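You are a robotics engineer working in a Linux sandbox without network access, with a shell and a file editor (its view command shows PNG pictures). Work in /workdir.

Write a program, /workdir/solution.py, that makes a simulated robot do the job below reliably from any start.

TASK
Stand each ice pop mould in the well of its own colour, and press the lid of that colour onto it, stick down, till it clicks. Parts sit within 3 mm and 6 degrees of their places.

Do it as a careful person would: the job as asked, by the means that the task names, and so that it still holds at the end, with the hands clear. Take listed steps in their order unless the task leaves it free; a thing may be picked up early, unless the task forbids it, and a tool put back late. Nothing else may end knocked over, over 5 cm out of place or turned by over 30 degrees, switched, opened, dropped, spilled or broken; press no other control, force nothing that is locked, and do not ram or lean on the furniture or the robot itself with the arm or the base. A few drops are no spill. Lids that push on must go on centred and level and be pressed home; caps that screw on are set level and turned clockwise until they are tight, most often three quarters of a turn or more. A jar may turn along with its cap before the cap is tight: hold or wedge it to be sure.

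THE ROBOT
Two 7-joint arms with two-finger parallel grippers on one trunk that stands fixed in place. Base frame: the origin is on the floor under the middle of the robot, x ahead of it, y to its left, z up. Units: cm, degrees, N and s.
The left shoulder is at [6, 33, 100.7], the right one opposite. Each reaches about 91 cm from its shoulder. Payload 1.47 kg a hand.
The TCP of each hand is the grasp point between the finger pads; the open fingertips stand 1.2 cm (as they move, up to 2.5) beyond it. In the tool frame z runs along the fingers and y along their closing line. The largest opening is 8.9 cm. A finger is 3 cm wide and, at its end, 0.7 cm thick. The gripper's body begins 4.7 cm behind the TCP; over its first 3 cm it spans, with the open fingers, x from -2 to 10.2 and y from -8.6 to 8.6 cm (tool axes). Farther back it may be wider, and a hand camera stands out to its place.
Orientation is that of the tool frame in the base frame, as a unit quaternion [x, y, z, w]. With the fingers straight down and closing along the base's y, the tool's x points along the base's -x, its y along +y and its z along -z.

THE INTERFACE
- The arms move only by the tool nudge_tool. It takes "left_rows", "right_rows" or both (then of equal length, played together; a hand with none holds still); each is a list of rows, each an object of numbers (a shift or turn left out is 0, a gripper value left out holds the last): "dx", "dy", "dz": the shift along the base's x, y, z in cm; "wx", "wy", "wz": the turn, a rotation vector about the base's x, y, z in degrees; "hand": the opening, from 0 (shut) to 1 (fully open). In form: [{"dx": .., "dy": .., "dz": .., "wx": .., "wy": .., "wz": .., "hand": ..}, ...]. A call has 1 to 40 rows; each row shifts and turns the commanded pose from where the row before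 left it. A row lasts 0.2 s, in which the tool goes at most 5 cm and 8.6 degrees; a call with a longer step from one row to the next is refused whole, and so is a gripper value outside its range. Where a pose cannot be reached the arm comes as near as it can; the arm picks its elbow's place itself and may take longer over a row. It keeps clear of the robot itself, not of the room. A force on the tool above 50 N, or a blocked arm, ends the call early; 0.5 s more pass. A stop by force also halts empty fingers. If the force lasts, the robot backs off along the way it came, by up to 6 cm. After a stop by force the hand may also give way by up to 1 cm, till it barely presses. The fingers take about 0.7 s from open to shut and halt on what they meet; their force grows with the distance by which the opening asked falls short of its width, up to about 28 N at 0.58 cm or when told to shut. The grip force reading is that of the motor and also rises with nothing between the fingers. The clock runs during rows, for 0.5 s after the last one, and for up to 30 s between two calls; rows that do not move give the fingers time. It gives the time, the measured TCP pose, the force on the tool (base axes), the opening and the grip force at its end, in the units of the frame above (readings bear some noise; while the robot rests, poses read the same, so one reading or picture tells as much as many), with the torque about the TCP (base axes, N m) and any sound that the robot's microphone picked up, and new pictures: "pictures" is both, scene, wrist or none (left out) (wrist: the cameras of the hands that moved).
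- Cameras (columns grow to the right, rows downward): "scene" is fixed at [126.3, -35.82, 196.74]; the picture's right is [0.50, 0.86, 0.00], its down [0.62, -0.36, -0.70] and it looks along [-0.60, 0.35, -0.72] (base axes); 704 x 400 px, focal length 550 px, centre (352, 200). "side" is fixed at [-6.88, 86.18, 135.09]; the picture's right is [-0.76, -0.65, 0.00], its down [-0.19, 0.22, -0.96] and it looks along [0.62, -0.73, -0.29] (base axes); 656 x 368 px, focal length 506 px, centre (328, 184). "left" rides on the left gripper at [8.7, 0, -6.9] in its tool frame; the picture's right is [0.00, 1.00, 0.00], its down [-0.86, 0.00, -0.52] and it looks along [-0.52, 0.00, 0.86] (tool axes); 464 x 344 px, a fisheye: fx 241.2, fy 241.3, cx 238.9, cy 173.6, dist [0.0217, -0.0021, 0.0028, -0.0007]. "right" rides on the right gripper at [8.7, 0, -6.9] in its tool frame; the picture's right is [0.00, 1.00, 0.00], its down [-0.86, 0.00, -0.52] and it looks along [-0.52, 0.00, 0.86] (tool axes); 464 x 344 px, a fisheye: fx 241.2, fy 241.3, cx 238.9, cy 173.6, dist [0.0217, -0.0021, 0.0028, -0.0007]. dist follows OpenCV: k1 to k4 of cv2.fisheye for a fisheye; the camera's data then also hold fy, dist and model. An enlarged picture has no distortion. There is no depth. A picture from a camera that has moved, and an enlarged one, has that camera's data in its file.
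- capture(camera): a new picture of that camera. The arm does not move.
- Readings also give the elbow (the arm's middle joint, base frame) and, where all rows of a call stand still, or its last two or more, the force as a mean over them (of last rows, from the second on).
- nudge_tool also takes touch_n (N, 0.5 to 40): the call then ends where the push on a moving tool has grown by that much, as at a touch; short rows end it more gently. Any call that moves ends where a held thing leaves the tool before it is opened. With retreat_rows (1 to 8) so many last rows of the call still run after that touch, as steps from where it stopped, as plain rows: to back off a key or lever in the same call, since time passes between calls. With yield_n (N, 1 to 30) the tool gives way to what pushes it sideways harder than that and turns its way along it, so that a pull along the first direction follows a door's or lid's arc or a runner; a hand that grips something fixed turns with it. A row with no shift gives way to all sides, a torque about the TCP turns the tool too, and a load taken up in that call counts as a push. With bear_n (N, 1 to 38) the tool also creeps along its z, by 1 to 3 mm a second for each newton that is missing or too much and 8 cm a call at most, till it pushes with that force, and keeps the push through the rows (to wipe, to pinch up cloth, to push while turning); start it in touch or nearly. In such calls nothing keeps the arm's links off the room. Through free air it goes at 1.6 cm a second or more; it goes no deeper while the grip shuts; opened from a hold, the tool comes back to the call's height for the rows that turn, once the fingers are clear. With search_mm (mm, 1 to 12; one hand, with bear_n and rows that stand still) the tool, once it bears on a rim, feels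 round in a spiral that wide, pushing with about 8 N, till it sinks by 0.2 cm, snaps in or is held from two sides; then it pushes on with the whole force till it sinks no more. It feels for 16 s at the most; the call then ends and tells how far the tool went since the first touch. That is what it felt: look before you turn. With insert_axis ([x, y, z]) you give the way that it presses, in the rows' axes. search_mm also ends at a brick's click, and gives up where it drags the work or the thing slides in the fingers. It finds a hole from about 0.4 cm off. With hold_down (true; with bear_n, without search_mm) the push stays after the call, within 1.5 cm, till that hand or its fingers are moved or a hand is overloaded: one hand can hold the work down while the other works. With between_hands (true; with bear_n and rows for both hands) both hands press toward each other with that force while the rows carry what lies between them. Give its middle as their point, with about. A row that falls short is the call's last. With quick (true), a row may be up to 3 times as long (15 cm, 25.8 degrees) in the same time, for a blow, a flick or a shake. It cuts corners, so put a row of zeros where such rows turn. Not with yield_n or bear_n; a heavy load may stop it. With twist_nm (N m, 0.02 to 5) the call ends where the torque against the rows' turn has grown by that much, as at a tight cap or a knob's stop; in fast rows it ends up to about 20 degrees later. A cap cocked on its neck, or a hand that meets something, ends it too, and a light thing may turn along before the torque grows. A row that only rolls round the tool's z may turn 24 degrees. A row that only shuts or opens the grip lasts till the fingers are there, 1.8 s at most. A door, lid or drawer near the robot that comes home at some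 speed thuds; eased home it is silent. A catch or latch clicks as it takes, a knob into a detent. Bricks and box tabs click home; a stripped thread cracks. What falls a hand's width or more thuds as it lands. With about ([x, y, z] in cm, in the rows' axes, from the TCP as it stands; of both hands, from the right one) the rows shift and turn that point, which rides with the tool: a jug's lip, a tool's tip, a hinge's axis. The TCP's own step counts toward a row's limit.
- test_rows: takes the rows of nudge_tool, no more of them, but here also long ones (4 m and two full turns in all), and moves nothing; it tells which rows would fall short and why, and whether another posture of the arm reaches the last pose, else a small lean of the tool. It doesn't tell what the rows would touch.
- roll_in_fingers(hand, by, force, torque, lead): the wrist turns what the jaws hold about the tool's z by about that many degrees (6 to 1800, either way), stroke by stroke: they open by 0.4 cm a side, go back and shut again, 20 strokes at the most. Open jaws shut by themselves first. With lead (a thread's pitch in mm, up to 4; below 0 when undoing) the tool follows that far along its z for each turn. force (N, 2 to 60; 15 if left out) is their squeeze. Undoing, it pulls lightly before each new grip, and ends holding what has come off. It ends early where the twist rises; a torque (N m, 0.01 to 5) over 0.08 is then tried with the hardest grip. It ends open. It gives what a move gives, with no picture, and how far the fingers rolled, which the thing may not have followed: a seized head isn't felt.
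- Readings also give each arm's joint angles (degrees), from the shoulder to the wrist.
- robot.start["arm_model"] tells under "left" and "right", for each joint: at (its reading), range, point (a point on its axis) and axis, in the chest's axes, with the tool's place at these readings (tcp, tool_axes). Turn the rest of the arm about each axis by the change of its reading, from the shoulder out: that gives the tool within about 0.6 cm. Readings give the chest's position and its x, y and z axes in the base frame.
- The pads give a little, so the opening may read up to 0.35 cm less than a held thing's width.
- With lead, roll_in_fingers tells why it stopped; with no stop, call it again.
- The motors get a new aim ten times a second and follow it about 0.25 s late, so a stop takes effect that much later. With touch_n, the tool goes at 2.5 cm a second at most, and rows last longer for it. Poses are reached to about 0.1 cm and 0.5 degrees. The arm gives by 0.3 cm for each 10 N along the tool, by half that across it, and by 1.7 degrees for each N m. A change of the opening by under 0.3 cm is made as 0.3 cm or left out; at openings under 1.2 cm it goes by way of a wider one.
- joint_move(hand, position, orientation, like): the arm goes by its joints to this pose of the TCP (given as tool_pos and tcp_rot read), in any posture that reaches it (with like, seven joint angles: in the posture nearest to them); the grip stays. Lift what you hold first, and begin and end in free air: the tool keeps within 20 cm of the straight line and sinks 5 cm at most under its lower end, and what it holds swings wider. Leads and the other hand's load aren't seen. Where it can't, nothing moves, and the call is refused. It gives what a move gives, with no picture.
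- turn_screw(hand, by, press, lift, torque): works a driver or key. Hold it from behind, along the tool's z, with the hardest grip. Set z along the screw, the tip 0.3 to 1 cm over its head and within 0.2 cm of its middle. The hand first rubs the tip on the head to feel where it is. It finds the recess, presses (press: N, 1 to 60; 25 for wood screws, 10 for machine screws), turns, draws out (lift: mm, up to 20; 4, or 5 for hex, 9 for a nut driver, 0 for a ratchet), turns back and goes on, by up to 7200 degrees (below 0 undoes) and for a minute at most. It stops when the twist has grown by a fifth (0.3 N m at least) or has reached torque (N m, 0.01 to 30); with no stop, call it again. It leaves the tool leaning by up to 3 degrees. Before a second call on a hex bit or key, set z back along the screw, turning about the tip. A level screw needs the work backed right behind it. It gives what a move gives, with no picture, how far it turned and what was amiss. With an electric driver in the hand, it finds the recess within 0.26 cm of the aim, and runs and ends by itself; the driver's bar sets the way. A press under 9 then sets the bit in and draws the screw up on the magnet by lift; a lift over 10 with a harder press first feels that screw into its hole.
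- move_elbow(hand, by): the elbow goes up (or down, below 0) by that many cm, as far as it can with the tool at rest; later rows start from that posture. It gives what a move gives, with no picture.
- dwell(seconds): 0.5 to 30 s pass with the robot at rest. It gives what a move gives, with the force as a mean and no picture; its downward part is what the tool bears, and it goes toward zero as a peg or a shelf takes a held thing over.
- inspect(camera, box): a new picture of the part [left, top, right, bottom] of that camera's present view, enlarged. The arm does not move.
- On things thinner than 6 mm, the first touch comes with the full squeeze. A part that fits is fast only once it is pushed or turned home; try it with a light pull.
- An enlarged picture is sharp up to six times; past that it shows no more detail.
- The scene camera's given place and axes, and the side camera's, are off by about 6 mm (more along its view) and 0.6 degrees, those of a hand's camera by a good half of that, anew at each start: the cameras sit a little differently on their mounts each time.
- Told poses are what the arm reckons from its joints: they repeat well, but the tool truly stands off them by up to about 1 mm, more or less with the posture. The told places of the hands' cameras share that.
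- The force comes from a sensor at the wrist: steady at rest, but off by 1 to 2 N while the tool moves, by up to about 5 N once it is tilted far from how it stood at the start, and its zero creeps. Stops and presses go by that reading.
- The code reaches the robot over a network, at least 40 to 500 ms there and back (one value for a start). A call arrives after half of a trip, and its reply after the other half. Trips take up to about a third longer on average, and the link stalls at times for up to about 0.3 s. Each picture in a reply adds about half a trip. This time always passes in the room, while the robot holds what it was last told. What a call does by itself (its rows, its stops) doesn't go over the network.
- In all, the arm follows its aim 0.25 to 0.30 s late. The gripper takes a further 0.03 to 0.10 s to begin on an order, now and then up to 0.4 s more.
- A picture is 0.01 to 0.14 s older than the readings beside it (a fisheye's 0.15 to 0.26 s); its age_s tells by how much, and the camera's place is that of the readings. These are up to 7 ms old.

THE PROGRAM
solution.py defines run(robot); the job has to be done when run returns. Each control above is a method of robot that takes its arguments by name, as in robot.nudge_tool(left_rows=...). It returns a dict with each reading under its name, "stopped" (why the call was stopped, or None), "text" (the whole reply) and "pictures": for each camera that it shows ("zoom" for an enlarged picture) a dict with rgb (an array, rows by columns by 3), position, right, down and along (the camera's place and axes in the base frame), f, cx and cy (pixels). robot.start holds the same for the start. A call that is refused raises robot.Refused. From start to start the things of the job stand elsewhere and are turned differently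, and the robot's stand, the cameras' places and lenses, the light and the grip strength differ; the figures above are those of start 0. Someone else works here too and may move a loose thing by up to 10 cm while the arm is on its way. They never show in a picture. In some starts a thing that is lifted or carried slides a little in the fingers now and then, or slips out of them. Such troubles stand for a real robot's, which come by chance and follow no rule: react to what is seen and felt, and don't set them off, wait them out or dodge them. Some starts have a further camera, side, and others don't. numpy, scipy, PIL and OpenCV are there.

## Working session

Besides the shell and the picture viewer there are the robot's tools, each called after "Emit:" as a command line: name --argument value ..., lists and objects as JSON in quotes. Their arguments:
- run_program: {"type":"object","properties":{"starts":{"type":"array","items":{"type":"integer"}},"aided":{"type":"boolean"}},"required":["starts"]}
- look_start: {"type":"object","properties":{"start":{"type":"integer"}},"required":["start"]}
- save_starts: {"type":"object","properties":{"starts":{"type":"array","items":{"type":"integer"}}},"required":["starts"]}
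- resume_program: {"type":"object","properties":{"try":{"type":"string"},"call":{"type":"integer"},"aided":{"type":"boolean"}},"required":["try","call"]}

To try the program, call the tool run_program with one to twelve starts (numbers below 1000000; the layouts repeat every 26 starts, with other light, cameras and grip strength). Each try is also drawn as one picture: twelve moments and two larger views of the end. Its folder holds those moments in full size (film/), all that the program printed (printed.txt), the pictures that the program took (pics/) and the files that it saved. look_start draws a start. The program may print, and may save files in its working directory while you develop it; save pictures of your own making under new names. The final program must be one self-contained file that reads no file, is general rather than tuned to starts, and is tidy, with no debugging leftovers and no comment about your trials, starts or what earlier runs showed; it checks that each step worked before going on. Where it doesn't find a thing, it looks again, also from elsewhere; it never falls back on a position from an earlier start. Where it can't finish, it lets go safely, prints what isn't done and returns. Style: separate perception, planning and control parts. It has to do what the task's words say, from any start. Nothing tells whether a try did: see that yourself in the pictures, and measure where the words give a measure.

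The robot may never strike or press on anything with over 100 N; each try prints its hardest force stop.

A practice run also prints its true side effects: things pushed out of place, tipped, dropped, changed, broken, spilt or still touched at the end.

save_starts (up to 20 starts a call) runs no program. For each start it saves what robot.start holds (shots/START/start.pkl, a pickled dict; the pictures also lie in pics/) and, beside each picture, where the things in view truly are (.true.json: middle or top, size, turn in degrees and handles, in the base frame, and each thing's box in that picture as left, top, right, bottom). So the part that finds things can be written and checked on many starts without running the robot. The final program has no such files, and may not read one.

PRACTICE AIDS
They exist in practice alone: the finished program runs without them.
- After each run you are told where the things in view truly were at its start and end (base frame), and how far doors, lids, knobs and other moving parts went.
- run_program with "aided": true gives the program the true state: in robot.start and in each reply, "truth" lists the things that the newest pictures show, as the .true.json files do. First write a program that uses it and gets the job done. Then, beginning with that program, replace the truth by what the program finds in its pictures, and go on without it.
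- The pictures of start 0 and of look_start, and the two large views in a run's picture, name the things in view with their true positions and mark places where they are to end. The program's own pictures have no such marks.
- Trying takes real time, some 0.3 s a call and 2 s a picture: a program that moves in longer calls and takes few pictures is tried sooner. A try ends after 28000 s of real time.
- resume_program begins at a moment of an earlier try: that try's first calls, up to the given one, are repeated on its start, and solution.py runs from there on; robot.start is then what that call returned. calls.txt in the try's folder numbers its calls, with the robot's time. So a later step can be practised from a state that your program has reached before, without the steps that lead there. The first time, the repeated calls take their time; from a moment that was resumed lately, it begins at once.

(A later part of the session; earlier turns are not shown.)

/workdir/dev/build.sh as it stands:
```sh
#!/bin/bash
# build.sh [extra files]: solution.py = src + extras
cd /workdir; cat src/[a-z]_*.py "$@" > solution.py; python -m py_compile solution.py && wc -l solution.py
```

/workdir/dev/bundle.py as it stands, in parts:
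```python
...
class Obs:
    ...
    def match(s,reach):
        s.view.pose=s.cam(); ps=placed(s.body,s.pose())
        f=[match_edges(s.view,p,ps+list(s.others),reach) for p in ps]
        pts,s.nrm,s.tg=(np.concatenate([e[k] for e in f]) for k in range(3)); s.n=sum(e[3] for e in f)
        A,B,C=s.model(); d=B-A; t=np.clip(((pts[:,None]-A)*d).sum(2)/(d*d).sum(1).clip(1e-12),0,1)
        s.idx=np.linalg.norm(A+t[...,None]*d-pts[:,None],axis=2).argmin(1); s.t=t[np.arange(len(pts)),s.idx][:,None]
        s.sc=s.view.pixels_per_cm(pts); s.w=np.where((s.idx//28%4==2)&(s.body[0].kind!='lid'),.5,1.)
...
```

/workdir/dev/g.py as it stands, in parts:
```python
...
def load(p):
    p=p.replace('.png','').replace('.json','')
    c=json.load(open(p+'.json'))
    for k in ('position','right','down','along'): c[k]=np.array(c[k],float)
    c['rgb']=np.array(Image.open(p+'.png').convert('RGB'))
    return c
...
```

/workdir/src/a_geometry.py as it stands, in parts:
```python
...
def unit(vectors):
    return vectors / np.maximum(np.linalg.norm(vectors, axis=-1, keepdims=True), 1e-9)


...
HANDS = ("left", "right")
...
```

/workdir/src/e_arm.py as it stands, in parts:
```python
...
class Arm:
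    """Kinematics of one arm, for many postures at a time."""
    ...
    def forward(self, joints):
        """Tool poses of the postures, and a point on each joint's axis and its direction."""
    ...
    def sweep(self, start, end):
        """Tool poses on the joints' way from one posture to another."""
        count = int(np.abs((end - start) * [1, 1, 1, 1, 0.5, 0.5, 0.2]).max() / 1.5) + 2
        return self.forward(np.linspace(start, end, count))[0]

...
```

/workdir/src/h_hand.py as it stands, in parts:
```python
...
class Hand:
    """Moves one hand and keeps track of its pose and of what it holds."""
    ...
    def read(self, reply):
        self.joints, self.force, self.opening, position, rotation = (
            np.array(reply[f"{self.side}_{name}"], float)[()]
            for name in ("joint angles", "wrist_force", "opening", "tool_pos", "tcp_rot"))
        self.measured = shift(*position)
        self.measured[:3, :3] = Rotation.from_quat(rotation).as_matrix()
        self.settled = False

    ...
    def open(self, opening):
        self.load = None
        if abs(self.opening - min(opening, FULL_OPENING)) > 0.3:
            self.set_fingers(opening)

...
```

View /workdir/runs/013_start0/film.png

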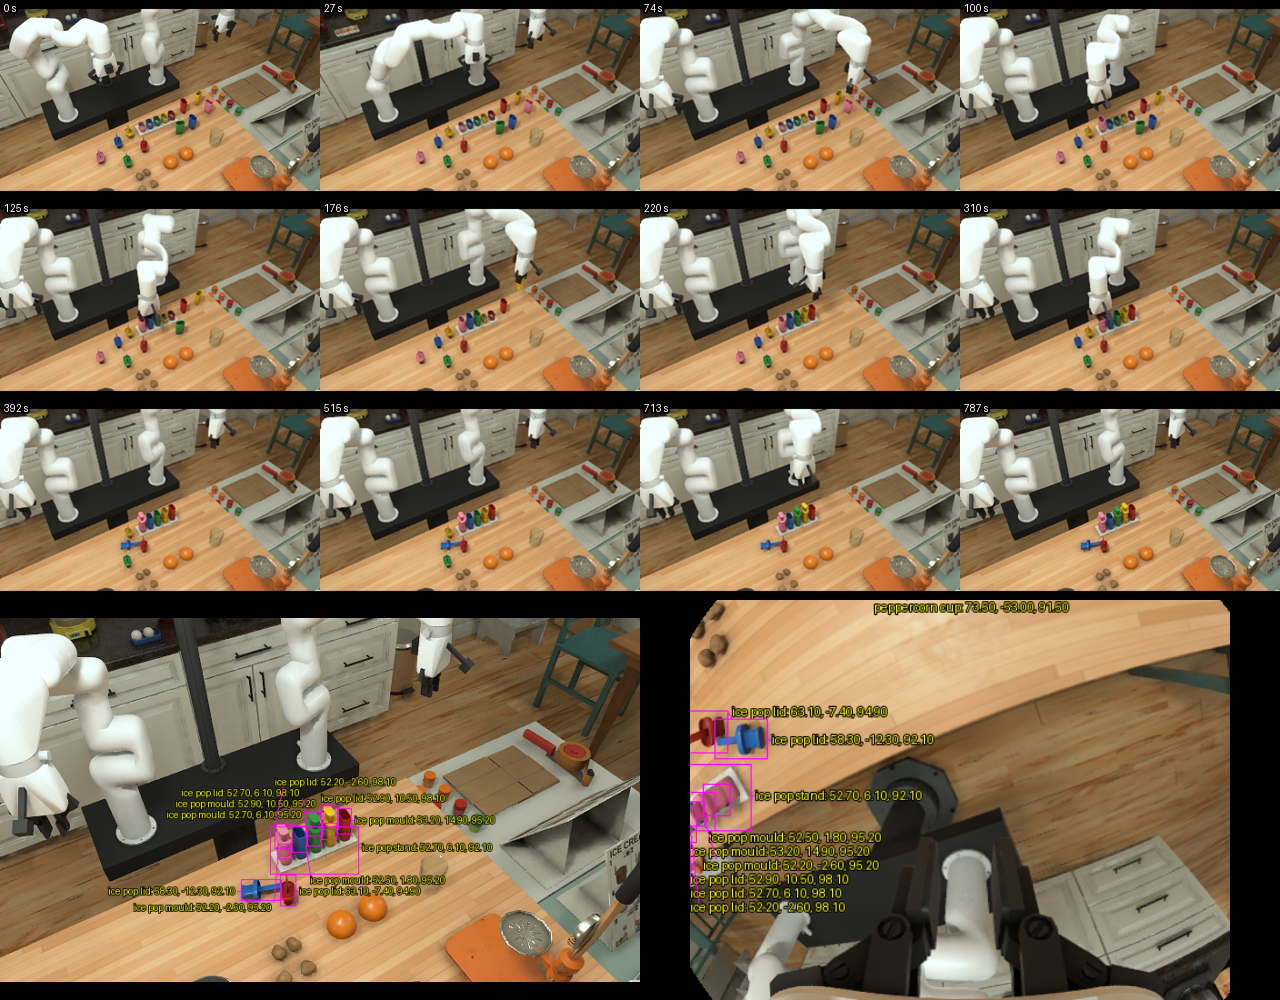

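```bash
cd /workdir; cat runs/013_start1/printed.txt | grep -v "^       (" | cut -c1-200 | awk 'NR<=215'; ls -la runs/013_start*/ | head -40
```

```text
  41.0 c20 calibrate [-0.09 -0.24 -0.04 -0.01 -0.19  0.18] [  46.43  -11.7    90.05   -0.03   -0.05 -159.08] 0.61 from [  46.34  -11.65   90.39   -0.     -0.   -158.67]
  66.7 c31 calibrate [ 0.01  0.04  0.02 -0.24 -0.    0.42] [  46.38  -11.79   89.94   -0.1     0.01 -159.33] 0.68 from [  46.5   -11.89   89.84   -0.03   -0.05 -158.68]
  66.7 c31 parts: missing [] seated [] cpu 4.3
  66.7 c31 PLAN ('mould', 'pink') Fetch  0.84 right 4.56 [61.54 -9.11 98.17] [0.92 0.3  0.26] [ 0.25  0.08 -0.97] [ 61.54  -9.11 110.17] [24. 13.  0. 83. -2. 69.  6.] cpu 2.4
  81.3 c35     measure_loose ('mould', 'pink') p15 [ 0.09  0.1   0.08 -0.03  0.06 -2.68] 0.85 n1 cpu 0.0
  88.4 c37    feel left 0.00 off [-0.02  0.04 -0.13 -0.09 -0.03 -0.38]
  90.4 c38    grip 4.51 of 4.56 [-0.3  0.1  0.1]
  92.7 c39 PLAN ('mould', 'pink') Visit  0.15 [43.29 -3.55 99.21] [-0.34  0.9   0.26] [-0.09  0.24 -0.97] [ 43.29  -3.55 110.18] [ 31.  -3.   0. 100.  15.  81. -82.] cpu 0.0
  95.8 c42     measure_load ('mould', 'pink') p17 [ 0.05 -0.03 -0.14  0.06 -0.17 -0.07] 0.67 n7 cpu 0.4
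  95.8 c43     measure_rack ('well', 'pink') p18 [-0.07 -0.04  0.    0.   -0.    0.24] 0.62 n5 cpu 0.6
 105.0 c45    feel left 0.61 off [ 0.03 -0.04  0.6   0.07  0.22  0.25]
 108.7 c48     measure_seated ('mould', 'pink') p19 [ 0.    0.04  0.07 -0.05  0.15  0.59] 0.96 n1 cpu 0.1
 108.7 c48 PLAN ('mould', 'blue') Fetch  0.80 right 2.76 [43.82  6.14 98.17] [-0.61  0.79 -0.  ] [ 0. -0. -1.] [ 43.82   6.14 110.18] [ 46.  15.   0.  76.  -0.  89. -82.] cpu 2.7
 114.4 c51     measure_loose ('mould', 'blue') p21 [ 0.04 -0.1   0.12 -0.14  0.06 10.41] 0.80 n1 cpu 0.0
 121.7 c53    feel left 0.00 off [ 0.1   0.04 -0.05 -0.07  0.03 -0.14]
 123.3 c54    grip 2.72 of 2.76 [-0.1  0.   0.3]
 125.3 c55 PLAN ('mould', 'blue') Visit  0.76 [44.88 -7.62 99.21] [ 0.93  0.36 -0.  ] [-0. -0. -1.] [ 44.88  -7.62 110.18] [33. -2.  0. 97.  0. 85. 12.] cpu 0.0
 128.8 c58     measure_load ('mould', 'blue') p23 [ 0.09 -0.02 -0.02  0.57 -0.15 -0.06] 0.78 n1 cpu 0.0
 128.8 c59     measure_rack ('well', 'pink') p24 [-0.02  0.05  0.01  0.   -0.   -0.16] 0.61 n5 cpu 0.7
 137.5 c61    feel left 0.00 off [ 0.03  0.03  0.03  0.17  0.1  -0.08]
 141.0 c64     measure_seated ('mould', 'blue') p25 [ 0.01  0.04  0.06  0.02  0.14 -0.07] 0.97 n1 cpu 0.1
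 141.0 c64 PLAN ('mould', 'green') Fetch  0.93 left 4.56 [54.1  14.93 98.17] [-0.57 -0.78  0.26] [-0.15 -0.21 -0.97] [ 54.1   14.93 110.19] [  14.   12.    0.   80.   14.   94. -112.] cpu 2.4
 150.6 c68     measure_loose ('mould', 'green') p27 [-0.01 -0.15  0.04  0.01 -0.   11.28] 0.80 n1 cpu 0.1
 157.9 c70    feel left 0.00 off [ 0.03 -0.    0.08 -0.11  0.24  0.06]
 160.1 c71    grip 4.56 of 4.56 [-1.   0.   0.8]
 162.2 c72 PLAN ('mould', 'green') Visit  0.13 [ 46.48 -11.76  99.22] [ 0.34 -0.9   0.26] [ 0.09 -0.24 -0.97] [ 46.48 -11.76 110.19] [ 46.  14.   0.  81.   6.  71. -25.] cpu 0.0
 165.2 c75     measure_load ('mould', 'green') p29 [-0.02 -0.01  0.05 -0.19 -0.1   0.09] 0.90 n1 cpu 0.1
 165.2 c76     measure_rack ('well', 'pink') p30 [ 0.1   0.07 -0.01 -0.   -0.   -0.12] 0.61 n5 cpu 0.6
 174.1 c78    feel left 0.54 off [ 0.02 -0.03  0.54  0.    0.17 -0.3 ]
 177.7 c81     measure_seated ('mould', 'green') p31 [ 0.02  0.03 -0.01  0.25  0.04 -0.2 ] 0.98 n1 cpu 0.1
 177.7 c81 PLAN ('mould', 'yellow') Fetch  0.75 left 4.56 [53.8  21.   98.17] [ 0.08 -0.96  0.26] [ 0.02 -0.26 -0.97] [ 53.8   21.   110.18] [  7.  -0.   0.  97.  15.  81. -80.] cpu 1.3
 182.8 c84     measure_loose ('mould', 'yellow') p33 [-0.01 -0.04  0.    0.04  0.05  6.97] 0.86 n1 cpu 0.1
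 189.8 c86    feel left 0.00 off [ 0.04  0.03 -0.01  0.32  0.16  0.42]
 192.0 c87    grip 4.51 of 4.56 [-0.6  0.2  1.2]
 194.1 c88 PLAN ('mould', 'yellow') Visit  0.08 [ 47.96 -15.98  99.21] [ 0.34 -0.9   0.26] [ 0.09 -0.24 -0.97] [ 47.96 -15.98 110.18] [ 47.  24.   0.  67.   6.  75. -23.] cpu 0.0
 196.3 c91     measure_load ('mould', 'yellow') p35 [-0.   -0.01 -0.05 -0.03  0.73  0.15] 0.82 n1 cpu 0.1
 196.3 c92     measure_rack ('well', 'pink') p36 [-0.03  0.03 -0.    0.   -0.    0.08] 0.62 n5 cpu 0.6
 205.3 c94    feel left 0.54 off [ 0.01 -0.01  0.54 -0.18 -0.04 -0.02]
 208.9 c97     measure_seated ('mould', 'yellow') p37 [ 0.06  0.02  0.02  0.21 -0.01  0.07] 0.94 n1 cpu 0.1
 208.9 c97 PLAN ('mould', 'red') Fetch  1.11 right 2.76 [60.94  6.4  98.17] [0.48 0.84 0.26] [ 0.13  0.22 -0.97] [ 56.06   2.9  110.18] [ 33.  17.   0.  77.   7.  72. -28.] cpu 2.0
 217.5 c101     measure_loose ('mould', 'red') p39 [ 0.07  0.03  0.12 -0.08 -0.09 -7.22] 0.79 n1 cpu 0.1
 224.7 c103    feel left 0.00 off [ 0.02 -0.   -0.02 -0.22 -0.33 -0.03]
 226.4 c104    grip 2.75 of 2.76 [-0.4  0.1  0.3]
 229.1 c105 PLAN ('mould', 'red') Visit  0.66 [ 49.57 -20.1   99.2 ] [0.9  0.34 0.26] [ 0.24  0.09 -0.97] [ 49.57 -20.1  110.18] [ 16. -17.   0. 116.   1.  65.  -5.] cpu 0.1
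 232.1 c108     measure_load ('mould', 'red') p41 [ 0.04 -0.03 -0.3  -0.05  3.14 -0.03] 0.59 n7 cpu 0.4
 232.1 c109     measure_rack ('well', 'pink') p42 [-0.15 -0.06  0.   -0.   -0.    0.15] 0.38 n6 cpu 0.9
Setback: the rack isn't seen where it was.
 248.1 c117 parts: missing [] seated [('mould', 'blue'), ('mould', 'green'), ('mould', 'pink'), ('mould', 'yellow')] cpu 2.4
 248.1 c117 PLAN ('mould', 'red') Visit  0.90 [ 49.6  -20.07  98.88] [0.92 0.34 0.2 ] [ 0.19  0.07 -0.98] [ 43.84 -21.78 109.85] [ 16. -26.   0. 123.   1.  71.  -5.] cpu 0.0
 257.7 c120     measure_load ('mould', 'red') p48 [-0.51 -0.    0.49 -0.94 -0.72  0.28] 0.48 n7 cpu 0.3
 257.7 c121     measure_rack ('well', 'pink') p49 [-0.03 -0.04 -0.   -0.   -0.    0.12] 0.39 n6 cpu 0.8
Setback: the rack isn't seen where it was.
 273.8 c129 parts: missing [('lid', 'yellow')] seated [('mould', 'blue'), ('mould', 'green'), ('mould', 'pink'), ('mould', 'yellow')] cpu 2.6
 294.4 c137 parts: missing [] seated [('mould', 'blue'), ('mould', 'green'), ('mould', 'pink'), ('mould', 'yellow')] cpu 3.1
 294.4 c137 PLAN ('mould', 'red') Visit  1.42 [ 49.95 -19.95  99.47] [0.91 0.35 0.22] [ 0.2   0.09 -0.98] [ 39.41 -23.08 110.44] [ 15. -35.   0. 129.   2.  73.  -6.] cpu 0.0
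 306.7 c140     measure_load ('mould', 'red') p59 [ 0.16  0.02 -0.36  1.14  4.1  -0.41] 0.61 n7 cpu 0.3
 306.7 c141     measure_rack ('well', 'pink') p60 [-0.02 -0.01  0.    0.    0.    0.41] 0.33 n6 cpu 0.8
Setback: the rack isn't seen where it was.
 323.4 c149 parts: missing [('lid', 'red')] seated [('mould', 'blue'), ('mould', 'green'), ('mould', 'pink'), ('mould', 'yellow')] cpu 1.6
 342.2 c157 parts: missing [] seated [('mould', 'blue'), ('mould', 'green'), ('mould', 'pink'), ('mould', 'yellow')] cpu 3.3
 342.2 c157 PLAN ('mould', 'red') Visit  2.74 [ 49.85 -19.95  99.05] [0.93 0.35 0.15] [ 0.14  0.05 -0.99] [ 49.85 -19.95 110.03] [ 16. -11.   0. 109.   0.  74.  -4.] cpu 0.1
 354.0 c160     measure_load ('mould', 'red') p70 [ 0.03 -0.02 -0.03 -0.28  0.26 -0.32] 0.52 n7 cpu 0.3
 354.0 c161     measure_rack ('well', 'pink') p71 [-0.04 -0.04  0.01 -0.    0.    0.33] 0.40 n6 cpu 0.9
Setback: the rack isn't seen where it was.
 369.8 c169 parts: missing [] seated [('mould', 'blue'), ('mould', 'green'), ('mould', 'pink'), ('mould', 'yellow')] cpu 2.7
 369.8 c169 PLAN ('mould', 'red') Visit  2.89 [ 49.86 -19.96  99.02] [0.93 0.34 0.14] [ 0.13  0.05 -0.99] [ 44.11 -21.67 109.99] [ 16. -22.   0. 119.   1.  75.  -4.] cpu 0.1
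 378.9 c172     measure_load ('mould', 'red') p77 [-0.17  0.02  0.12 -0.37 -1.45 -1.01] 0.48 n7 cpu 0.4
 378.9 c173     measure_rack ('well', 'pink') p78 [ 0.   -0.03  0.   -0.   -0.   -0.05] 0.37 n6 cpu 0.7
Setback: the rack isn't seen where it was.
 396.2 c181 parts: missing [('lid', 'yellow'), ('lid', 'red')] seated [('mould', 'blue'), ('mould', 'green'), ('mould', 'pink'), ('mould', 'yellow')] cpu 2.6
 415.9 c189 parts: missing [] seated [('mould', 'blue'), ('mould', 'green'), ('mould', 'pink'), ('mould', 'yellow')] cpu 3.2
 415.9 c189 PLAN ('mould', 'red') Visit  3.41 [ 49.98 -19.91  99.16] [0.93 0.32 0.17] [ 0.15  0.07 -0.99] [ 39.44 -23.04 110.14] [ 16. -33.   0. 127.   1.  76.  -4.] cpu 0.0
 428.6 c192     measure_load ('mould', 'red') p88 [ 0.24  0.03 -0.68  0.97  5.27 -0.23] 0.59 n7 cpu 0.3
 428.6 c193     measure_rack ('well', 'pink') p89 [-0.01  0.01 -0.   -0.   -0.    0.63] 0.30 n6 cpu 0.7
Setback: the rack isn't seen where it was.
 444.5 c201 parts: missing [] seated [('mould', 'blue'), ('mould', 'green'), ('mould', 'pink'), ('mould', 'yellow')] cpu 2.8
 444.5 c201 PLAN ('mould', 'red') Visit  4.76 [ 49.79 -19.95  98.49] [0.94 0.32 0.08] [ 0.07  0.02 -1.  ] [ 49.79 -19.95 109.46] [ 17.  -8.   0. 105.  -0.  78.  -2.] cpu 0.1
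 453.6 c204     measure_load ('mould', 'red') p95 [ 0.02  0.01 -0.33 -0.22  2.36 -0.36] 0.52 n7 cpu 0.3
 453.6 c205     measure_rack ('well', 'pink') p96 [-0.04 -0.05  0.01 -0.    0.    0.25] 0.41 n5 cpu 0.7
 462.9 c207    feel left 0.43 off [-0.01 -0.03  0.43  0.09  0.13 -0.25]
 467.0 c210     measure_seated ('mould', 'red') p97 [-0.05  0.01  0.08  0.14  0.02 -2.04] 0.91 n1 cpu 0.0
 467.0 c210 PLAN ('lid', 'pink') Fetch  2.25 right 5.27 [ 41.14 -50.18  93.26] [0.74 0.66 0.14] [ 0.1   0.09 -0.99] [ 41.14 -50.18 105.28] [-30. -19.   0. 123.   8.  74. -74.] cpu 2.1
 473.2 c213     measure_loose ('lid', 'pink') p99 [ 2.39  3.77  0.8  83.59  2.53 17.41] 0.30 n12 cpu 1.3
Setback: the pink lid isn't seen where it was.
 496.6 c223 parts: missing [] seated [('mould', 'blue'), ('mould', 'green'), ('mould', 'pink'), ('mould', 'red'), ('mould', 'yellow')] cpu 3.4
 496.6 c223 PLAN ('lid', 'pink') Fetch  0.87 right 0.44 [ 43.53 -46.6   98.52] [ 0.95  0.32 -0.  ] [-0. -0. -1.] [ 43.53 -46.6  110.52] [-20. -15.   0. 110.  -0.  85. -38.] cpu 2.2
 508.0 c226     measure_loose ('lid', 'pink') p105 [ 0.09  0.1   0.02 -0.06  0.08 -4.58] 0.67 n7 cpu 0.6
 516.0 c228    feel left 0.00 off [-0.01 -0.06 -0.08  0.02  0.26 -0.33]
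 517.8 c229    grip 0.45 of 0.44 [-0.1  0.2  0. ]
 519.8 c230 PLAN ('lid', 'pink') Handover  0.75 2.18 [0. 0. 1.] [ 51.56  -8.63 111.89] [-0.  1. -0.] [ -0.   3.   0. 122.  90.  90. -35.] cpu 1.3
 519.8 c230    via 1
 528.5 c234     measure_load ('lid', 'pink') p106 [-0.01 -0.01 -0.2  -0.23  0.14 -0.11] 0.74 n1 cpu 0.1
 534.3 c236    feel left 0.00 off [ 0.02 -0.    0.05  0.07  0.11 -0.02]
 536.0 c237    grip 2.00 of 2.18 [-5.1  1.8  3.4]
 541.9 c240 PLAN ('lid', 'pink') Visit  0.38 [ 43.39  -3.57 102.35] [-0.93 -0.36  0.  ] [-0.  0. -1.] [ 39.1    0.63 111.05] [  44.   -2.    0.   96.    0.   86. -115.] cpu 1.4
 547.5 c243     measure_load ('lid', 'pink') p108 [-0.05 -0.01  0.04  0.21  0.08  0.12] 0.70 n7 cpu 0.7
 547.5 c244     measure_seated ('mould', 'pink') p109 [ 0.07  0.12  0.04 -0.01  0.08  0.24] 0.98 n1 cpu 0.1
 556.9 c246    feel left 0.00 off [-0.07 -0.01 -0.18  0.1  -0.05  0.26]
 559.0 c247   ! nudge_tool ['heard: snap'] None
 559.0 c247      set_on off [ 0.05  0.03 -0.19  0.42  0.13  0.14] F [ 0.7 -0.9  5.2] open 2.11
 560.3 c248      press [  43.35   -3.68  102.4    33.67 -176.82   -1.08] F [ 0.8 -0.8  2.6] open 2.11
 564.3 c251     measure_seated ('lid', 'pink') p110 [0.1  0.01 0.02 0.08 0.03 0.6 ] 0.70 n1 cpu 0.1
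 564.3 c251 PLAN ('lid', 'blue') Fetch  0.88 right 0.44 [ 54.83 -37.09  98.52] [ 0.84 -0.54 -0.  ] [-0.  0. -1.] [ 54.83 -37.09 110.52] [-5.  3.  0. 91. -0. 86. 28.] cpu 3.3
 574.2 c255     measure_loose ('lid', 'blue') p112 [ 0.12  0.04  0.04  0.1   0.08 25.96] 0.71 n1 cpu 0.1
 574.2 c255 PLAN ('lid', 'blue') Fetch  1.00 right 0.44 [ 54.95 -37.05  98.56] [ 0.99 -0.11 -0.  ] [-0.  0. -1.] [ 54.95 -37.05 110.52] [-5.  3.  0. 90.  0. 86.  2.] cpu 2.7
 580.7 c258     measure_loose ('lid', 'blue') p114 [ 0.04  0.    0.03 -0.07  0.06  0.09] 0.71 n1 cpu 0.1
 588.1 c260    feel left 0.00 off [ 0.01  0.05 -0.02 -0.11 -0.04 -0.23]
 589.8 c261    grip 0.45 of 0.44 [-0.1  0.5 -0.1]
 591.9 c262 PLAN ('lid', 'blue') Handover  0.94 2.18 [ 0.26 -0.    0.97] [ 51.56  -8.63 111.89] [-0.  1.  0.] [ -0.   3.   0. 122.  90.  90.  10.] cpu 2.3
 591.9 c262    via 1
 601.6 c266     measure_load ('lid', 'blue') p115 [-0.02  0.01 -0.15 -0.36 -0.15 -0.18] 0.77 n1 cpu 0.1
 607.5 c268    feel left 0.00 off [-0.03  0.04  0.05 -0.07 -0.15  0.15]
 609.0 c269    grip 2.00 of 2.18 [-5.8  1.2  3.6]
 615.2 c272 PLAN ('lid', 'blue') Visit  0.44 [ 44.97  -7.67 102.66] [-0.9  -0.35 -0.26] [ 0.24  0.09 -0.97] [ 44.97  -7.67 114.34] [  52.   16.    0.   70.  -14.   90. -107.] cpu 2.3
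 615.2 c272    via 1
 615.2 c272 REFUSED joint_move it found no way there; nothing moved
 615.2 c272    POSTURE left [  5.1  16.1   5.1 112.7  97.1  95.9   5.3] [  5.1  16.1   5.1 112.7  97.1  95.9   5.3] [array([  53.37,    9.11,    0.  ,   68.73,  -14.53,   97.83, -108.11]), array([  52
 615.2 c272    via 3
 622.5 c274 REFUSED joint_move it found no way there; nothing moved
 622.5 c274    POSTURE left [  5.1  16.1   5.1 112.7  97.1  95.9   5.3] [ 20.9  27.2   0.3  53.   44.3 119.6 -39.6] [array([  6.67,   3.57,   0.  , 119.68,  96.95,  98.91,  11.44]), array([ 20.97,  27
 622.5 c274    via 2
 624.5 c275 REFUSED joint_move it found no way there; nothing moved
 624.5 c275    POSTURE left [ 20.9  27.2   0.3  53.   44.3 119.6 -39.6] [ 17.9  20.8   1.   52.5  46.8 126.1 -35.5] [array([ 18.38,  20.95,   0.  ,  52.47,  47.33, 126.36, -35.81]), array([  53.37,   
 624.5 c275    via 1
 624.5 c275 REFUSED joint_move it found no way there; nothing moved
 624.5 c275    POSTURE left [ 17.9  20.8   1.   52.5  46.8 126.1 -35.5] [ 17.9  20.8   1.   52.5  46.8 126.1 -35.5] [array([  53.37,    9.11,    0.  ,   68.73,  -14.53,   97.83, -108.11]), array([  52
Setback: the left hand has no clear way.
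 638.3 c283 parts: missing [('mould', 'red')] seated [('lid', 'pink'), ('mould', 'blue'), ('mould', 'green'), ('mould', 'pink'), ('mould', 'yellow')] cpu 2.1
 660.4 c291 parts: missing [('mould', 'red')] seated [('lid', 'pink'), ('mould', 'blue'), ('mould', 'green'), ('mould', 'pink'), ('mould', 'yellow')] cpu 3.4
 660.4 c291 PLAN ('lid', 'blue') Visit  0.50 [ 44.91  -7.72 102.73] [-0.9  -0.35 -0.26] [ 0.24  0.09 -0.97] [ 40.76  -3.38 114.41] [  53.    2.    0.   87.  -14.   86. -105.] cpu 2.1
 675.0 c294     measure_load ('lid', 'blue') p125 [-0.03 -0.02 -0.13 -0.02 -6.85  0.3 ] 0.70 n7 cpu 0.7
 675.0 c295     measure_seated ('mould', 'blue') p126 [ 0.03  0.07 -0.   -0.21 -0.17 -0.4 ] 0.93 n1 cpu 0.1
 684.9 c297    feel left 0.00 off [ 0.01  0.03 -0.09  0.01 -0.04 -0.03]
 687.0 c298      set_on off [ 0.07  0.03  0.41  0.46 -0.66  0.11] F [ 0.8  1.5 11.6] open 2.16
 690.6 c300      set_on off [ 0.05  0.04  0.43  0.28 -0.34  0.22] F [-0.2  1.6 12.3] open 2.16
 694.9 c302      set_on off [-0.07  0.01  0.41 -0.1   0.52 -0.02] F [-0.6  1.5 13.6] open 2.16
 698.5 c304      set_on off [ 0.05  0.04  0.43 -0.16 -0.43  0.08] F [ 0.4  0.8 11.5] open 2.16
 702.1 c306      set_on off [ 0.    0.04  0.44 -0.25  0.03  0.07] F [-0.4  0.9 13.1] open 2.16
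 705.6 c308      set_on off [-0.   -0.07  0.4  -0.56 -0.15  0.06] F [ 0.2  0.  12. ] open 2.16
 709.3 c310      set_on off [ 0.06 -0.    0.45 -0.32 -0.1  -0.28] F [-1.   1.8 12.3] open 2.16
 712.9 c312      set_on off [ 0.07  0.01  0.42  0.25 -0.23  0.34] F [-0.3  1.5 12.7] open 2.16
 714.2 c313      press [ 44.94  -7.77 103.17 -31.88 168.86   2.41] F [ 0.   0.2 15.7] open 2.16
 715.7 c314      press [ 44.94  -7.8  103.15 -32.19 168.68   2.41] F [ 0.   1.2 25.6] open 2.16
 717.2 c315      press [ 44.88  -7.83 103.09 -31.83 168.63   2.58] F [-0.4  0.  33.4] open 2.16
 718.6 c316      press [ 44.79  -7.88 103.   -31.73 168.99   2.93] F [-1.1  0.4 42. ] open 2.16
 720.5 c317   ! nudge_tool ['heard: snap'] None
 720.5 c317      press [ 44.83  -7.92 102.94 -31.78 169.45   3.28] F [ 0.1 -0.2  1.4] open 2.11
 725.0 c320     measure_seated ('lid', 'blue') p127 [-0.04  0.02 -0.03 -0.05  0.04 -0.1 ] 0.71 n1 cpu 0.1
 725.0 c320 PLAN ('lid', 'green') Fetch  1.21 right 0.44 [ 62.6  -36.67  98.52] [ 0.93 -0.37 -0.  ] [-0.  0. -1.] [ 62.6  -36.67 110.59] [-4. 21.  0. 67. -0. 92. 18.] cpu 2.6
 734.3 c324     measure_loose ('lid', 'green') p129 [0.18 0.   0.03 0.   0.08 1.08] 0.74 n1 cpu 0.1
 741.7 c326    feel left 0.00 off [-0.04  0.04 -0.11  0.02  0.03  0.06]
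 743.4 c327    grip 0.45 of 0.44 [-0.1  0.3  0.2]
 745.5 c328   ! nudge_tool [] stopped in row 5 (right hand): the held thing left the tool; the commanded pose is now the measured one
Setback: the green lid slipped out of the right hand.
 766.0 c339 parts: missing [('mould', 'red')] seated [('lid', 'blue'), ('lid', 'pink'), ('mould', 'blue'), ('mould', 'green'), ('mould', 'pink'), ('mould', 'yellow')] cpu 2.8
 800.5 c353 parts: missing [('mould', 'pink'), ('mould', 'blue')] seated [('lid', 'blue'), ('lid', 'pink'), ('mould', 'green'), ('mould', 'red'), ('mould', 'yellow')] cpu 2.9
 800.5 c353 PLAN ('lid', 'green') Fetch  1.62 right 0.44 [ 62.72 -36.63  98.59] [ 0.9  -0.43 -0.  ] [-0.  0. -1.] [ 56.73 -36.24 110.62] [-4.  7.  0. 86. -0. 87. 22.] cpu 2.2
 818.2 c356     measure_loose ('lid', 'green') p141 [ 0.17 -0.03  0.05  0.06  0.02  5.34] 0.74 n1 cpu 0.1
 826.0 c358    feel left 0.00 off [ 0.05  0.04 -0.11  0.23  0.28  0.03]
 827.8 c359    grip 0.45 of 0.44 [0.1 0.2 0.2]
 830.5 c360 PLAN ('lid', 'green') Handover  1.26 3.79 [0.   0.26 0.97] [ 51.56  -7.82 115.64] [-0.    0.91 -0.42] [  5.  -4.   0. 111.  67.  78.  32.] cpu 1.8
 838.0 c363     measure_load ('lid', 'green') p142 [-0.04  0.05 -0.2  -0.09  0.69 -0.03] 0.66 n7 cpu 0.8
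 844.5 c365    feel left 0.00 off [-0.02 -0.02  0.06  0.23  0.16 -0.44]
 846.8 c366    grip 3.60 of 3.79 [-5.3  0.8  3.6]
 852.8 c369 PLAN ('lid', 'green') Visit  0.25 [ 46.54 -11.75 102.75] [ 0.35 -0.9   0.26] [ 0.09 -0.24 -0.97] [ 46.54 -11.75 114.44] [ 46.  16.   0.  72.   6.  79. -24.] cpu 1.8
 852.8 c369    via 1
 852.8 c369 REFUSED joint_move it found no way there; nothing moved
 852.8 c369    POSTURE left [  4.6  18.7   5.7 111.5  98.6  99.2  92.1] [  4.6  18.7   5.7 111.5  98.6  99.2  92.1] [array([ 45.19,   9.03,   0.  ,  70.79,   6.02,  86.46, -23.32]), array([ 45.54,  16
 852.8 c369    via 3
 863.7 c375     measure_load ('lid', 'green') p144 [-0.06 -0.04  0.01 -0.53 -0.23  0.13] 0.70 n7 cpu 0.6
 863.7 c376     measure_seated ('mould', 'green') p145 [ 0.13  0.12 -0.    0.26  0.03 -0.36] 0.96 n1 cpu 0.1
 872.9 c378    feel left 0.00 off [-0.01 -0.02 -0.11  0.08  0.1  -0.1 ]
 875.0 c379      set_on off [-0.03  0.08 -0.17 -0.08  0.07 -0.1 ] F [-0.2  0.5  5.5] open 3.76
 876.5 c380      press [ 46.4  -11.86 102.76 140.34 -96.66  19.43] F [ 0.1  0.4 14.8] open 3.76
 878.0 c381      press [ 46.44 -11.86 102.72 140.5  -96.59  19.63] F [-0.8  0.8 24.4] open 3.76
 879.4 c382   ! nudge_tool ['heard: snap'] None
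 879.4 c382      press [ 46.45 -11.86 102.5  140.5  -96.47  19.26] F [ 0.2  0.7 32.4] open 3.76
 881.2 c383      press [ 46.4  -11.79 102.56 140.54 -96.33  19.61] F [0.  0.  3.5] open 3.76
 884.7 c386     measure_seated ('lid', 'green') p146 [ 0.13  0.12 -0.01  0.1  -0.12 -0.22] 0.66 n5 cpu 0.5
 884.7 c386 PLAN ('lid', 'yellow') Fetch  1.42 right 0.44 [ 52.3  -28.59  98.59] [ 0.9   0.43 -0.  ] [-0. -0. -1.] [ 52.3  -28.59 110.62] [  5.  -2.   0.  96.  -0.  86. -20.] cpu 2.7
 895.0 c390     measure_loose ('lid', 'yellow') p148 [ 0.13 -0.12 -0.   -0.09  0.03 -2.19] 0.73 n1 cpu 0.1
 903.2 c392    feel left 0.00 off [ 0.   -0.06  0.03 -0.05  0.06 -0.28]
 904.6 c393    grip 0.45 of 0.44 [0.2 0.4 0. ]
 906.7 c394 PLAN ('lid', 'yellow') Handover  1.41 3.79 [-0.   -0.26  0.97] [ 51.56  -7.82 115.64] [-0.    0.91 -0.42] [  5.  -4.   0. 111.  67.  78. -13.] cpu 1.7
 906.7 c394    via 1
 916.4 c398     measure_load ('lid', 'yellow') p149 [-0.04  0.02 -0.   -0.54  0.18 -0.08] 0.52 n7 cpu 0.7
 923.0 c400    feel left 0.00 off [-0.04  0.02  0.05  0.1  -0.19  0.16]
 924.7 c401    grip 3.60 of 3.79 [-5.   1.4  3.8]
 931.1 c404 PLAN ('lid', 'yellow') Visit  0.42 [ 48.13 -15.85 102.75] [ 0.35 -0.9   0.26] [ 0.09 -0.24 -0.97] [ 48.13 -15.85 114.44] [ 47.  28.   0.  55.   6.  84. -22.] cpu 1.4
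 931.1 c404    via 1
 931.1 c404 REFUSED joint_move it found no way there; nothing moved
 931.1 c404    POSTURE left [  4.8   8.7   6.9 121.8 104.6  87.4  47.7] [  4.8   8.7   6.9 121.8 104.6  87.4  47.7] [array([ 46.89,  19.98,   0.  ,  55.63,   5.6 ,  90.49, -21.24]), array([ 47.17,  27
 931.1 c404    via 2
 935.9 c405 REFUSED joint_move it found no way there; nothing moved
 935.9 c405    POSTURE left [  4.8   8.7   6.9 121.8 104.6  87.4  47.7] [  2.9  -4.6   5.4 128.3 103.6  89.2  55. ] [array([  8.39,  -4.47,   0.  , 128.23, 103.31,  89.12,  55.22]), array([ 46.89,  19
 935.9 c405    via 2
 938.2 c406 REFUSED joint_move it found no way there; nothing moved
 938.2 c406    POSTURE left [  2.9  -4.6   5.4 128.3 103.6  89.2  55. ] [  5.9 -17.   -1.  132.2 101.3  89.9  64.1] [array([  4.58, -16.89,   0.  , 132.06, 101.4 ,  90.53,  64.32]), array([ 46.89,  19
 938.2 c406    via 2
 940.3 c407 REFUSED joint_move it found no way there; nothing moved
 940.3 c407    POSTURE left [  5.9 -17.   -1.  132.2 101.3  89.9  64.1] [  1.2 -27.7  -1.2 133.1  99.6  92.5  74.5] [array([ -0.56, -27.53,   0.  , 133.01,  99.98,  93.48,  74.73]), array([ 46.89,  19
Setback: the left hand has no clear way.
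 940.3 c407    via 1
 957.3 c416 parts: missing [('mould', 'pink'), ('mould', 'blue'), ('mould', 'red')] seated [('lid', 'blue'), ('lid', 'green'), ('lid', 'pink'), ('mould', 'green'), ('mould', 'yellow')] cpu 1.6
 976.3 c424 parts: missing [('mould', 'pink'), ('mould', 'blue'), ('mould', 'red')] seated [('lid', 'blue'), ('lid', 'green'), ('lid', 'pink'), ('mould', 'green'), ('mould', 'yellow')] cpu 2.8
 976.3 c424 PLAN ('lid', 'yellow') Visit  0.48 [ 48.14 -15.89 102.69] [ 0.36 -0.9   0.26] [ 0.1  -0.24 -0.97] [ 44.22 -11.34 114.38] [ 47.  12.   0.  78.   6.  77. -22.] cpu 1.6
 976.3 c424    via 1
 991.4 c428     measure_load ('lid', 'yellow') p159 [-0.41 -0.05 -0.27 -0.23  6.69 -0.34] 0.74 n1 cpu 0.1
 991.4 c429     measure_seated ('mould', 'yellow') p160 [ 0.11  0.1   0.04 -0.04  0.03 -0.83] 0.89 n1 cpu 0.0
Setback: the left hand stopped 4.4 cm and 1 degrees short.
Setback: the left hand stopped 5.9 cm and 6 degrees short.
Setback: the left hand stopped 5.9 cm and 6 degrees short.
Setback: the left hand stopped 5.9 cm and 6 degrees short.
Setback: the left hand stopped 5.9 cm and 6 degrees short.
Setback: the left hand stopped 5.9 cm and 6 degrees short.
runs/013_start0/:
total 3200
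drwxr-xr-x  4 agent agent    4096 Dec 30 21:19 .
drwxr-xr-x 15 agent agent    4096 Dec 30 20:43 ..
-rw-r--r--  1 agent agent    7340 Jan  1  1970 calls.txt
drwxr-xr-x  2 agent agent    4096 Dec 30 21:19 film
-rw-r--r--  1 agent agent 1680563 Jan  1  1970 film.png
-rw-r--r--  1 agent agent 1443201 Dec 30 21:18 log.pkl
drwxr-xr-x  2 agent agent   12288 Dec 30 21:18 pics
-rw-r--r--  1 agent agent   18550 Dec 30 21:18 printed.txt
-rw-r--r--  1 agent agent   87992 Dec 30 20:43 solution.py

runs/013_start1/:
total 4024
drwxr-xr-x  4 agent agent    4096 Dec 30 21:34 .
drwxr-xr-x 15 agent agent    4096 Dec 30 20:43 ..
-rw-r--r--  1 agent agent    9419 Jan  1  1970 calls.txt
drwxr-xr-x  2 agent agent    4096 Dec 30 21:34 film
-rw-r--r--  1 agent agent 1777025 Jan  1  1970 film.png
-rw-r--r--  1 agent agent 2182048 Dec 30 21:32 log.pkl
drwxr-xr-x  2 agent agent   12288 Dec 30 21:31 pics
-rw-r--r--  1 agent agent   28169 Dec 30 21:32 printed.txt
-rw-r--r--  1 agent agent   87992 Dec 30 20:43 solution.py
```

View /workdir/runs/013_start1/film.png

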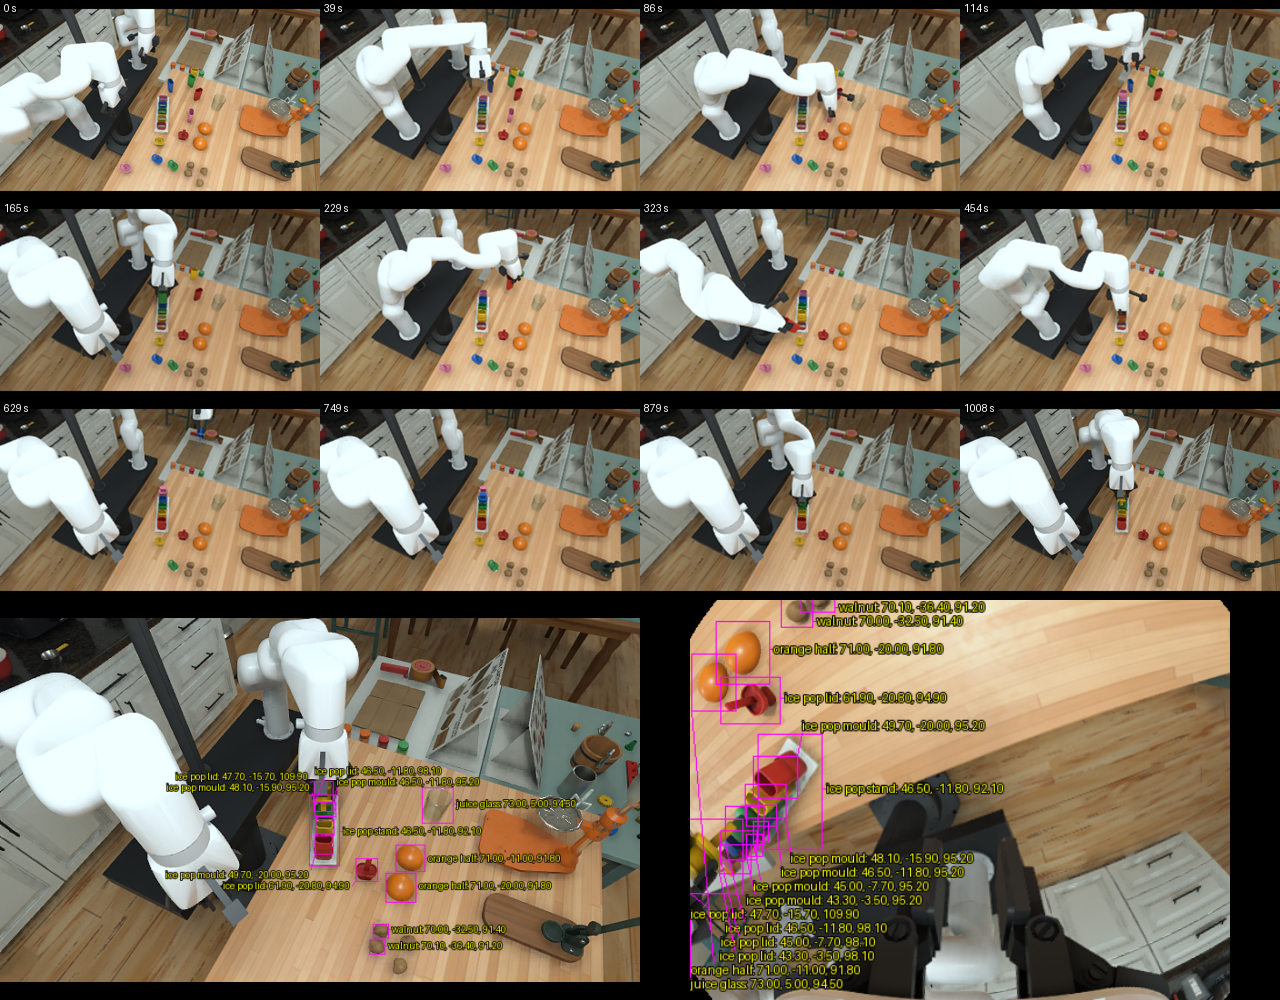

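```bash
cd /workdir; tail -22 runs/013_start1/calls.txt; ls runs/013_start1/film; cat > tmp/a.py <<'EOF'
exec(open('/workdir/dev/h.py').read())
st=pickle.load(open('/workdir/shots/1/start.pkl','rb'))
arm=Arm(st,'left')
print(arm.limits, arm.parked[0][:3,3], arm.points)
def dev(a,b):
    T=arm.sweep(np.array(a,float),np.array(b,float)); P=T[:,:3,3]; d=unit(P[-1]-P[0]); 
    s=np.clip((P-P[0])@d,0,np.linalg.norm(P[-1]-P[0])); off=np.linalg.norm(P-P[0]-s[:,None]*d,axis=1)
    return 'off %.1f sink %.1f'%(off.max(),min(P[0,2],P[-1,2])-P[:,2].min()),P[0],P[-1]
print('refused')
print(dev([5.1,16.1,5.1,112.7,97.1,95.9,5.3],[53.37,9.11,0,68.73,-14.53,97.83,-108.11]))
print(dev([20.9,27.2,0.3,53.,44.3,119.6,-39.6],[53.37,9.11,0,68.73,-14.53,97.83,-108.11]))
print(dev([17.9,20.8,1.,52.5,46.8,126.1,-35.5],[53.37,9.11,0,68.73,-14.53,97.83,-108.11]))
print(dev([4.6,18.7,5.7,111.5,98.6,99.2,92.1],[45.19,9.03,0,70.79,6.02,86.46,-23.32]))
print(dev([4.8,8.7,6.9,121.8,104.6,87.4,47.7],[46.89,19.98,0,55.63,5.6,90.49,-21.24]))
print(dev([1.2,-27.7,-1.2,133.1,99.6,92.5,74.5],[46.89,19.98,0,55.63,5.6,90.49,-21.24]))
print('ok')
print(dev([5.1,16.1,5.1,112.7,97.1,95.9,5.3],[44,-2,0,96,0,86,-115]))
EOF
python tmp/a.py
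```

```text
416 958.2 s capture
417 965.5 s joint_move
418 966.5 s capture
419 969.9 s joint_move
420 970.9 s capture
421 973.0 s joint_move
422 974.0 s capture
423 976.3 s joint_move
424 977.3 s capture
425 989.3 s joint_move
426 991.4 s joint_move
427 992.4 s capture
428 993.2 s inspect
429 994.1 s inspect
430 997.0 s nudge_tool
431 998.5 s nudge_tool
432 1000.5 s nudge_tool
433 1001.8 s nudge_tool
434 1003.4 s nudge_tool
435 1004.9 s nudge_tool
436 1006.1 s nudge_tool
437 1007.4 s nudge_tool
00_0s.png
01_39s.png
02_86s.png
03_114s.png
04_165s.png
05_229s.png
06_323s.png
07_454s.png
08_629s.png
09_749s.png
10_879s.png
11_1008s.png
[[-175.  175.]
 [-116.  118.]
 [-175.  175.]
 [  -3.  181.]
 [-175.  175.]
 [ -95.  178.]
 [-175.  175.]] [ 42.79  47.88 122.16] [[  5.98  33.   100.69]
 [  5.98  33.   100.69]
 [  0.9   37.59 129.18]
 [  4.31  33.79 130.4 ]
 [ 26.79   8.68 140.26]
 [ 26.79   8.68 140.26]
 [ 31.89   3.05 130.55]]
refused
('off 12.5 sink 3.6', array([ 51.47,  -0.28, 111.93]), array([ 41.51,  -4.07, 120.34]))
('off 3.5 sink 2.7', array([ 44.46,  -0.74, 119.12]), array([ 41.51,  -4.07, 120.34]))
('off 2.9 sink 1.6', array([ 40.64,   2.52, 125.16]), array([ 41.51,  -4.07, 120.34]))
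('off 9.3 sink 1.8', array([ 51.57,  -0.37, 112.08]), array([ 43.19,  -8.04, 120.44]))
('off 7.7 sink 0.0', array([ 51.52,  -0.19, 112.  ]), array([ 44.86, -12.07, 120.44]))
('off 4.2 sink 0.5', array([ 39.42,   8.56, 129.98]), array([ 44.86, -12.07, 120.44]))
ok
('off 7.0 sink 5.2', array([ 51.47,  -0.28, 111.93]), array([ 39.45,   0.67, 110.82]))
```

Emit:
save_starts --starts '[1]'

```text
shots/1: start.pkl, 
```

```bash
cd /workdir; ls shots/1 shots/1/pics; head -c 1500 shots/1/pics/*scene.true.json; echo; ls shots/*/pics/*side.png
```

```text
shots/1:
pics
start.pkl

shots/1/pics:
000_left.json
000_left.png
000_right.json
000_right.png
000_scene.json
000_scene.png
000_side.json
000_side.png

shots/0/pics/000_side.png
shots/1/pics/000_side.png
shots/10/pics/000_side.png
shots/11/pics/000_side.png
shots/12/pics/000_side.png
shots/13/pics/000_side.png
shots/14/pics/000_side.png
shots/15/pics/000_side.png
shots/16/pics/000_side.png
shots/17/pics/000_side.png
shots/18/pics/000_side.png
shots/19/pics/000_side.png
shots/2/pics/000_side.png
shots/3/pics/000_side.png
shots/4/pics/000_side.png
shots/5/pics/000_side.png
shots/6/pics/000_side.png
shots/7/pics/000_side.png
shots/8/pics/000_side.png
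shots/9/pics/000_side.pnghead: cannot open 'shots/1/pics/*scene.true.json' for reading: No such file or directory
```

View /workdir/runs/013_start1/film/11_1008s.png

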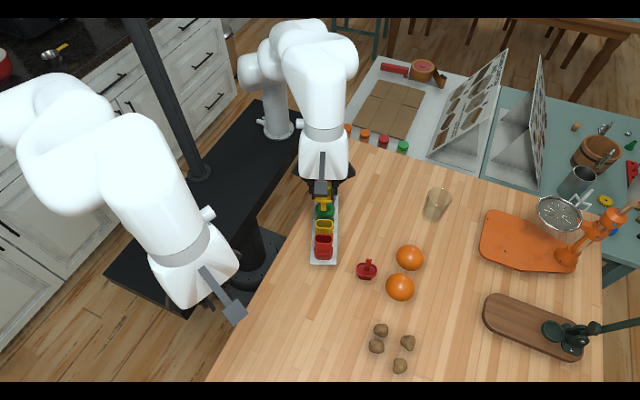

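```bash
cd /workdir; cat > tmp/exp.py <<'EOF'

np.set_printoptions(suppress=True, precision=2, linewidth=200)
def run(robot):
    L,R=[Hand(robot,s) for s in HANDS]
    def short(t): return ' | '.join(l for l in t.split('\n') if not re.match(r'(left|right)_|chest|time',l))
    def jm(h,q):
        q=np.array(q,float); T=h.arm.forward(q)[0][0]
        try:
            r=robot.joint_move(hand=h.side,position=T[:3,3].tolist(),orientation=Rotation.from_matrix(T[:3,:3]).as_quat().tolist(),like=q.tolist())
            h.read(r); h.pose=h.measured; print('jm',q,T[:3,3],'->',h.joints,r['time'],short(r['text']))
        except robot.Refused as e: print('jm',q,T[:3,3],'REFUSED',e)
    def test(h,**k):
        r=robot.test_rows(**{h.side+'_rows':[k]}); print('test',k,r['text'][:600])
    def nud(h,n,**k):
        r=robot.nudge_tool(**{h.side+'_rows':[{a:b/n for a,b in k.items()}]*n}); h.read(r); print('nudge',k,h.measured[:3,3],h.joints,short(r['text']))
    jm(R,R.arm.parked[1])
    jm(L,[4.8,8.7,6.9,121.8,104.6,87.4,47.7])
    jm(L,[46.89,19.98,0,55.63,5.6,90.49,-21.24])
    jm(L,[47,28,0,55,6,84,-22])
    jm(L,[47,12,0,78,6,77,-22])
    test(L,dx=3.9,dy=-4.6)
    nud(L,3,dx=3.9,dy=-4.6)
    test(L,dz=-4.4)
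    nud(L,2,dz=-4.4)
    nud(L,2,dz=4.4)
    nud(L,3,wx=2,wy=-6)
    test(L,dz=-4.4)
    nud(L,2,dz=-4.4)
    nud(L,2,dz=4.4)
    jm(L,[47,12,0,78,6,77,-22])
    for j1 in (30,40,46,53,60):
        for j2,j4 in ((20,55),(9,69)):
            jm(L,[j1,j2,0,j4,5,90,-21])
EOF
dev/build.sh tmp/exp.py
```

```text
1735 solution.py
```

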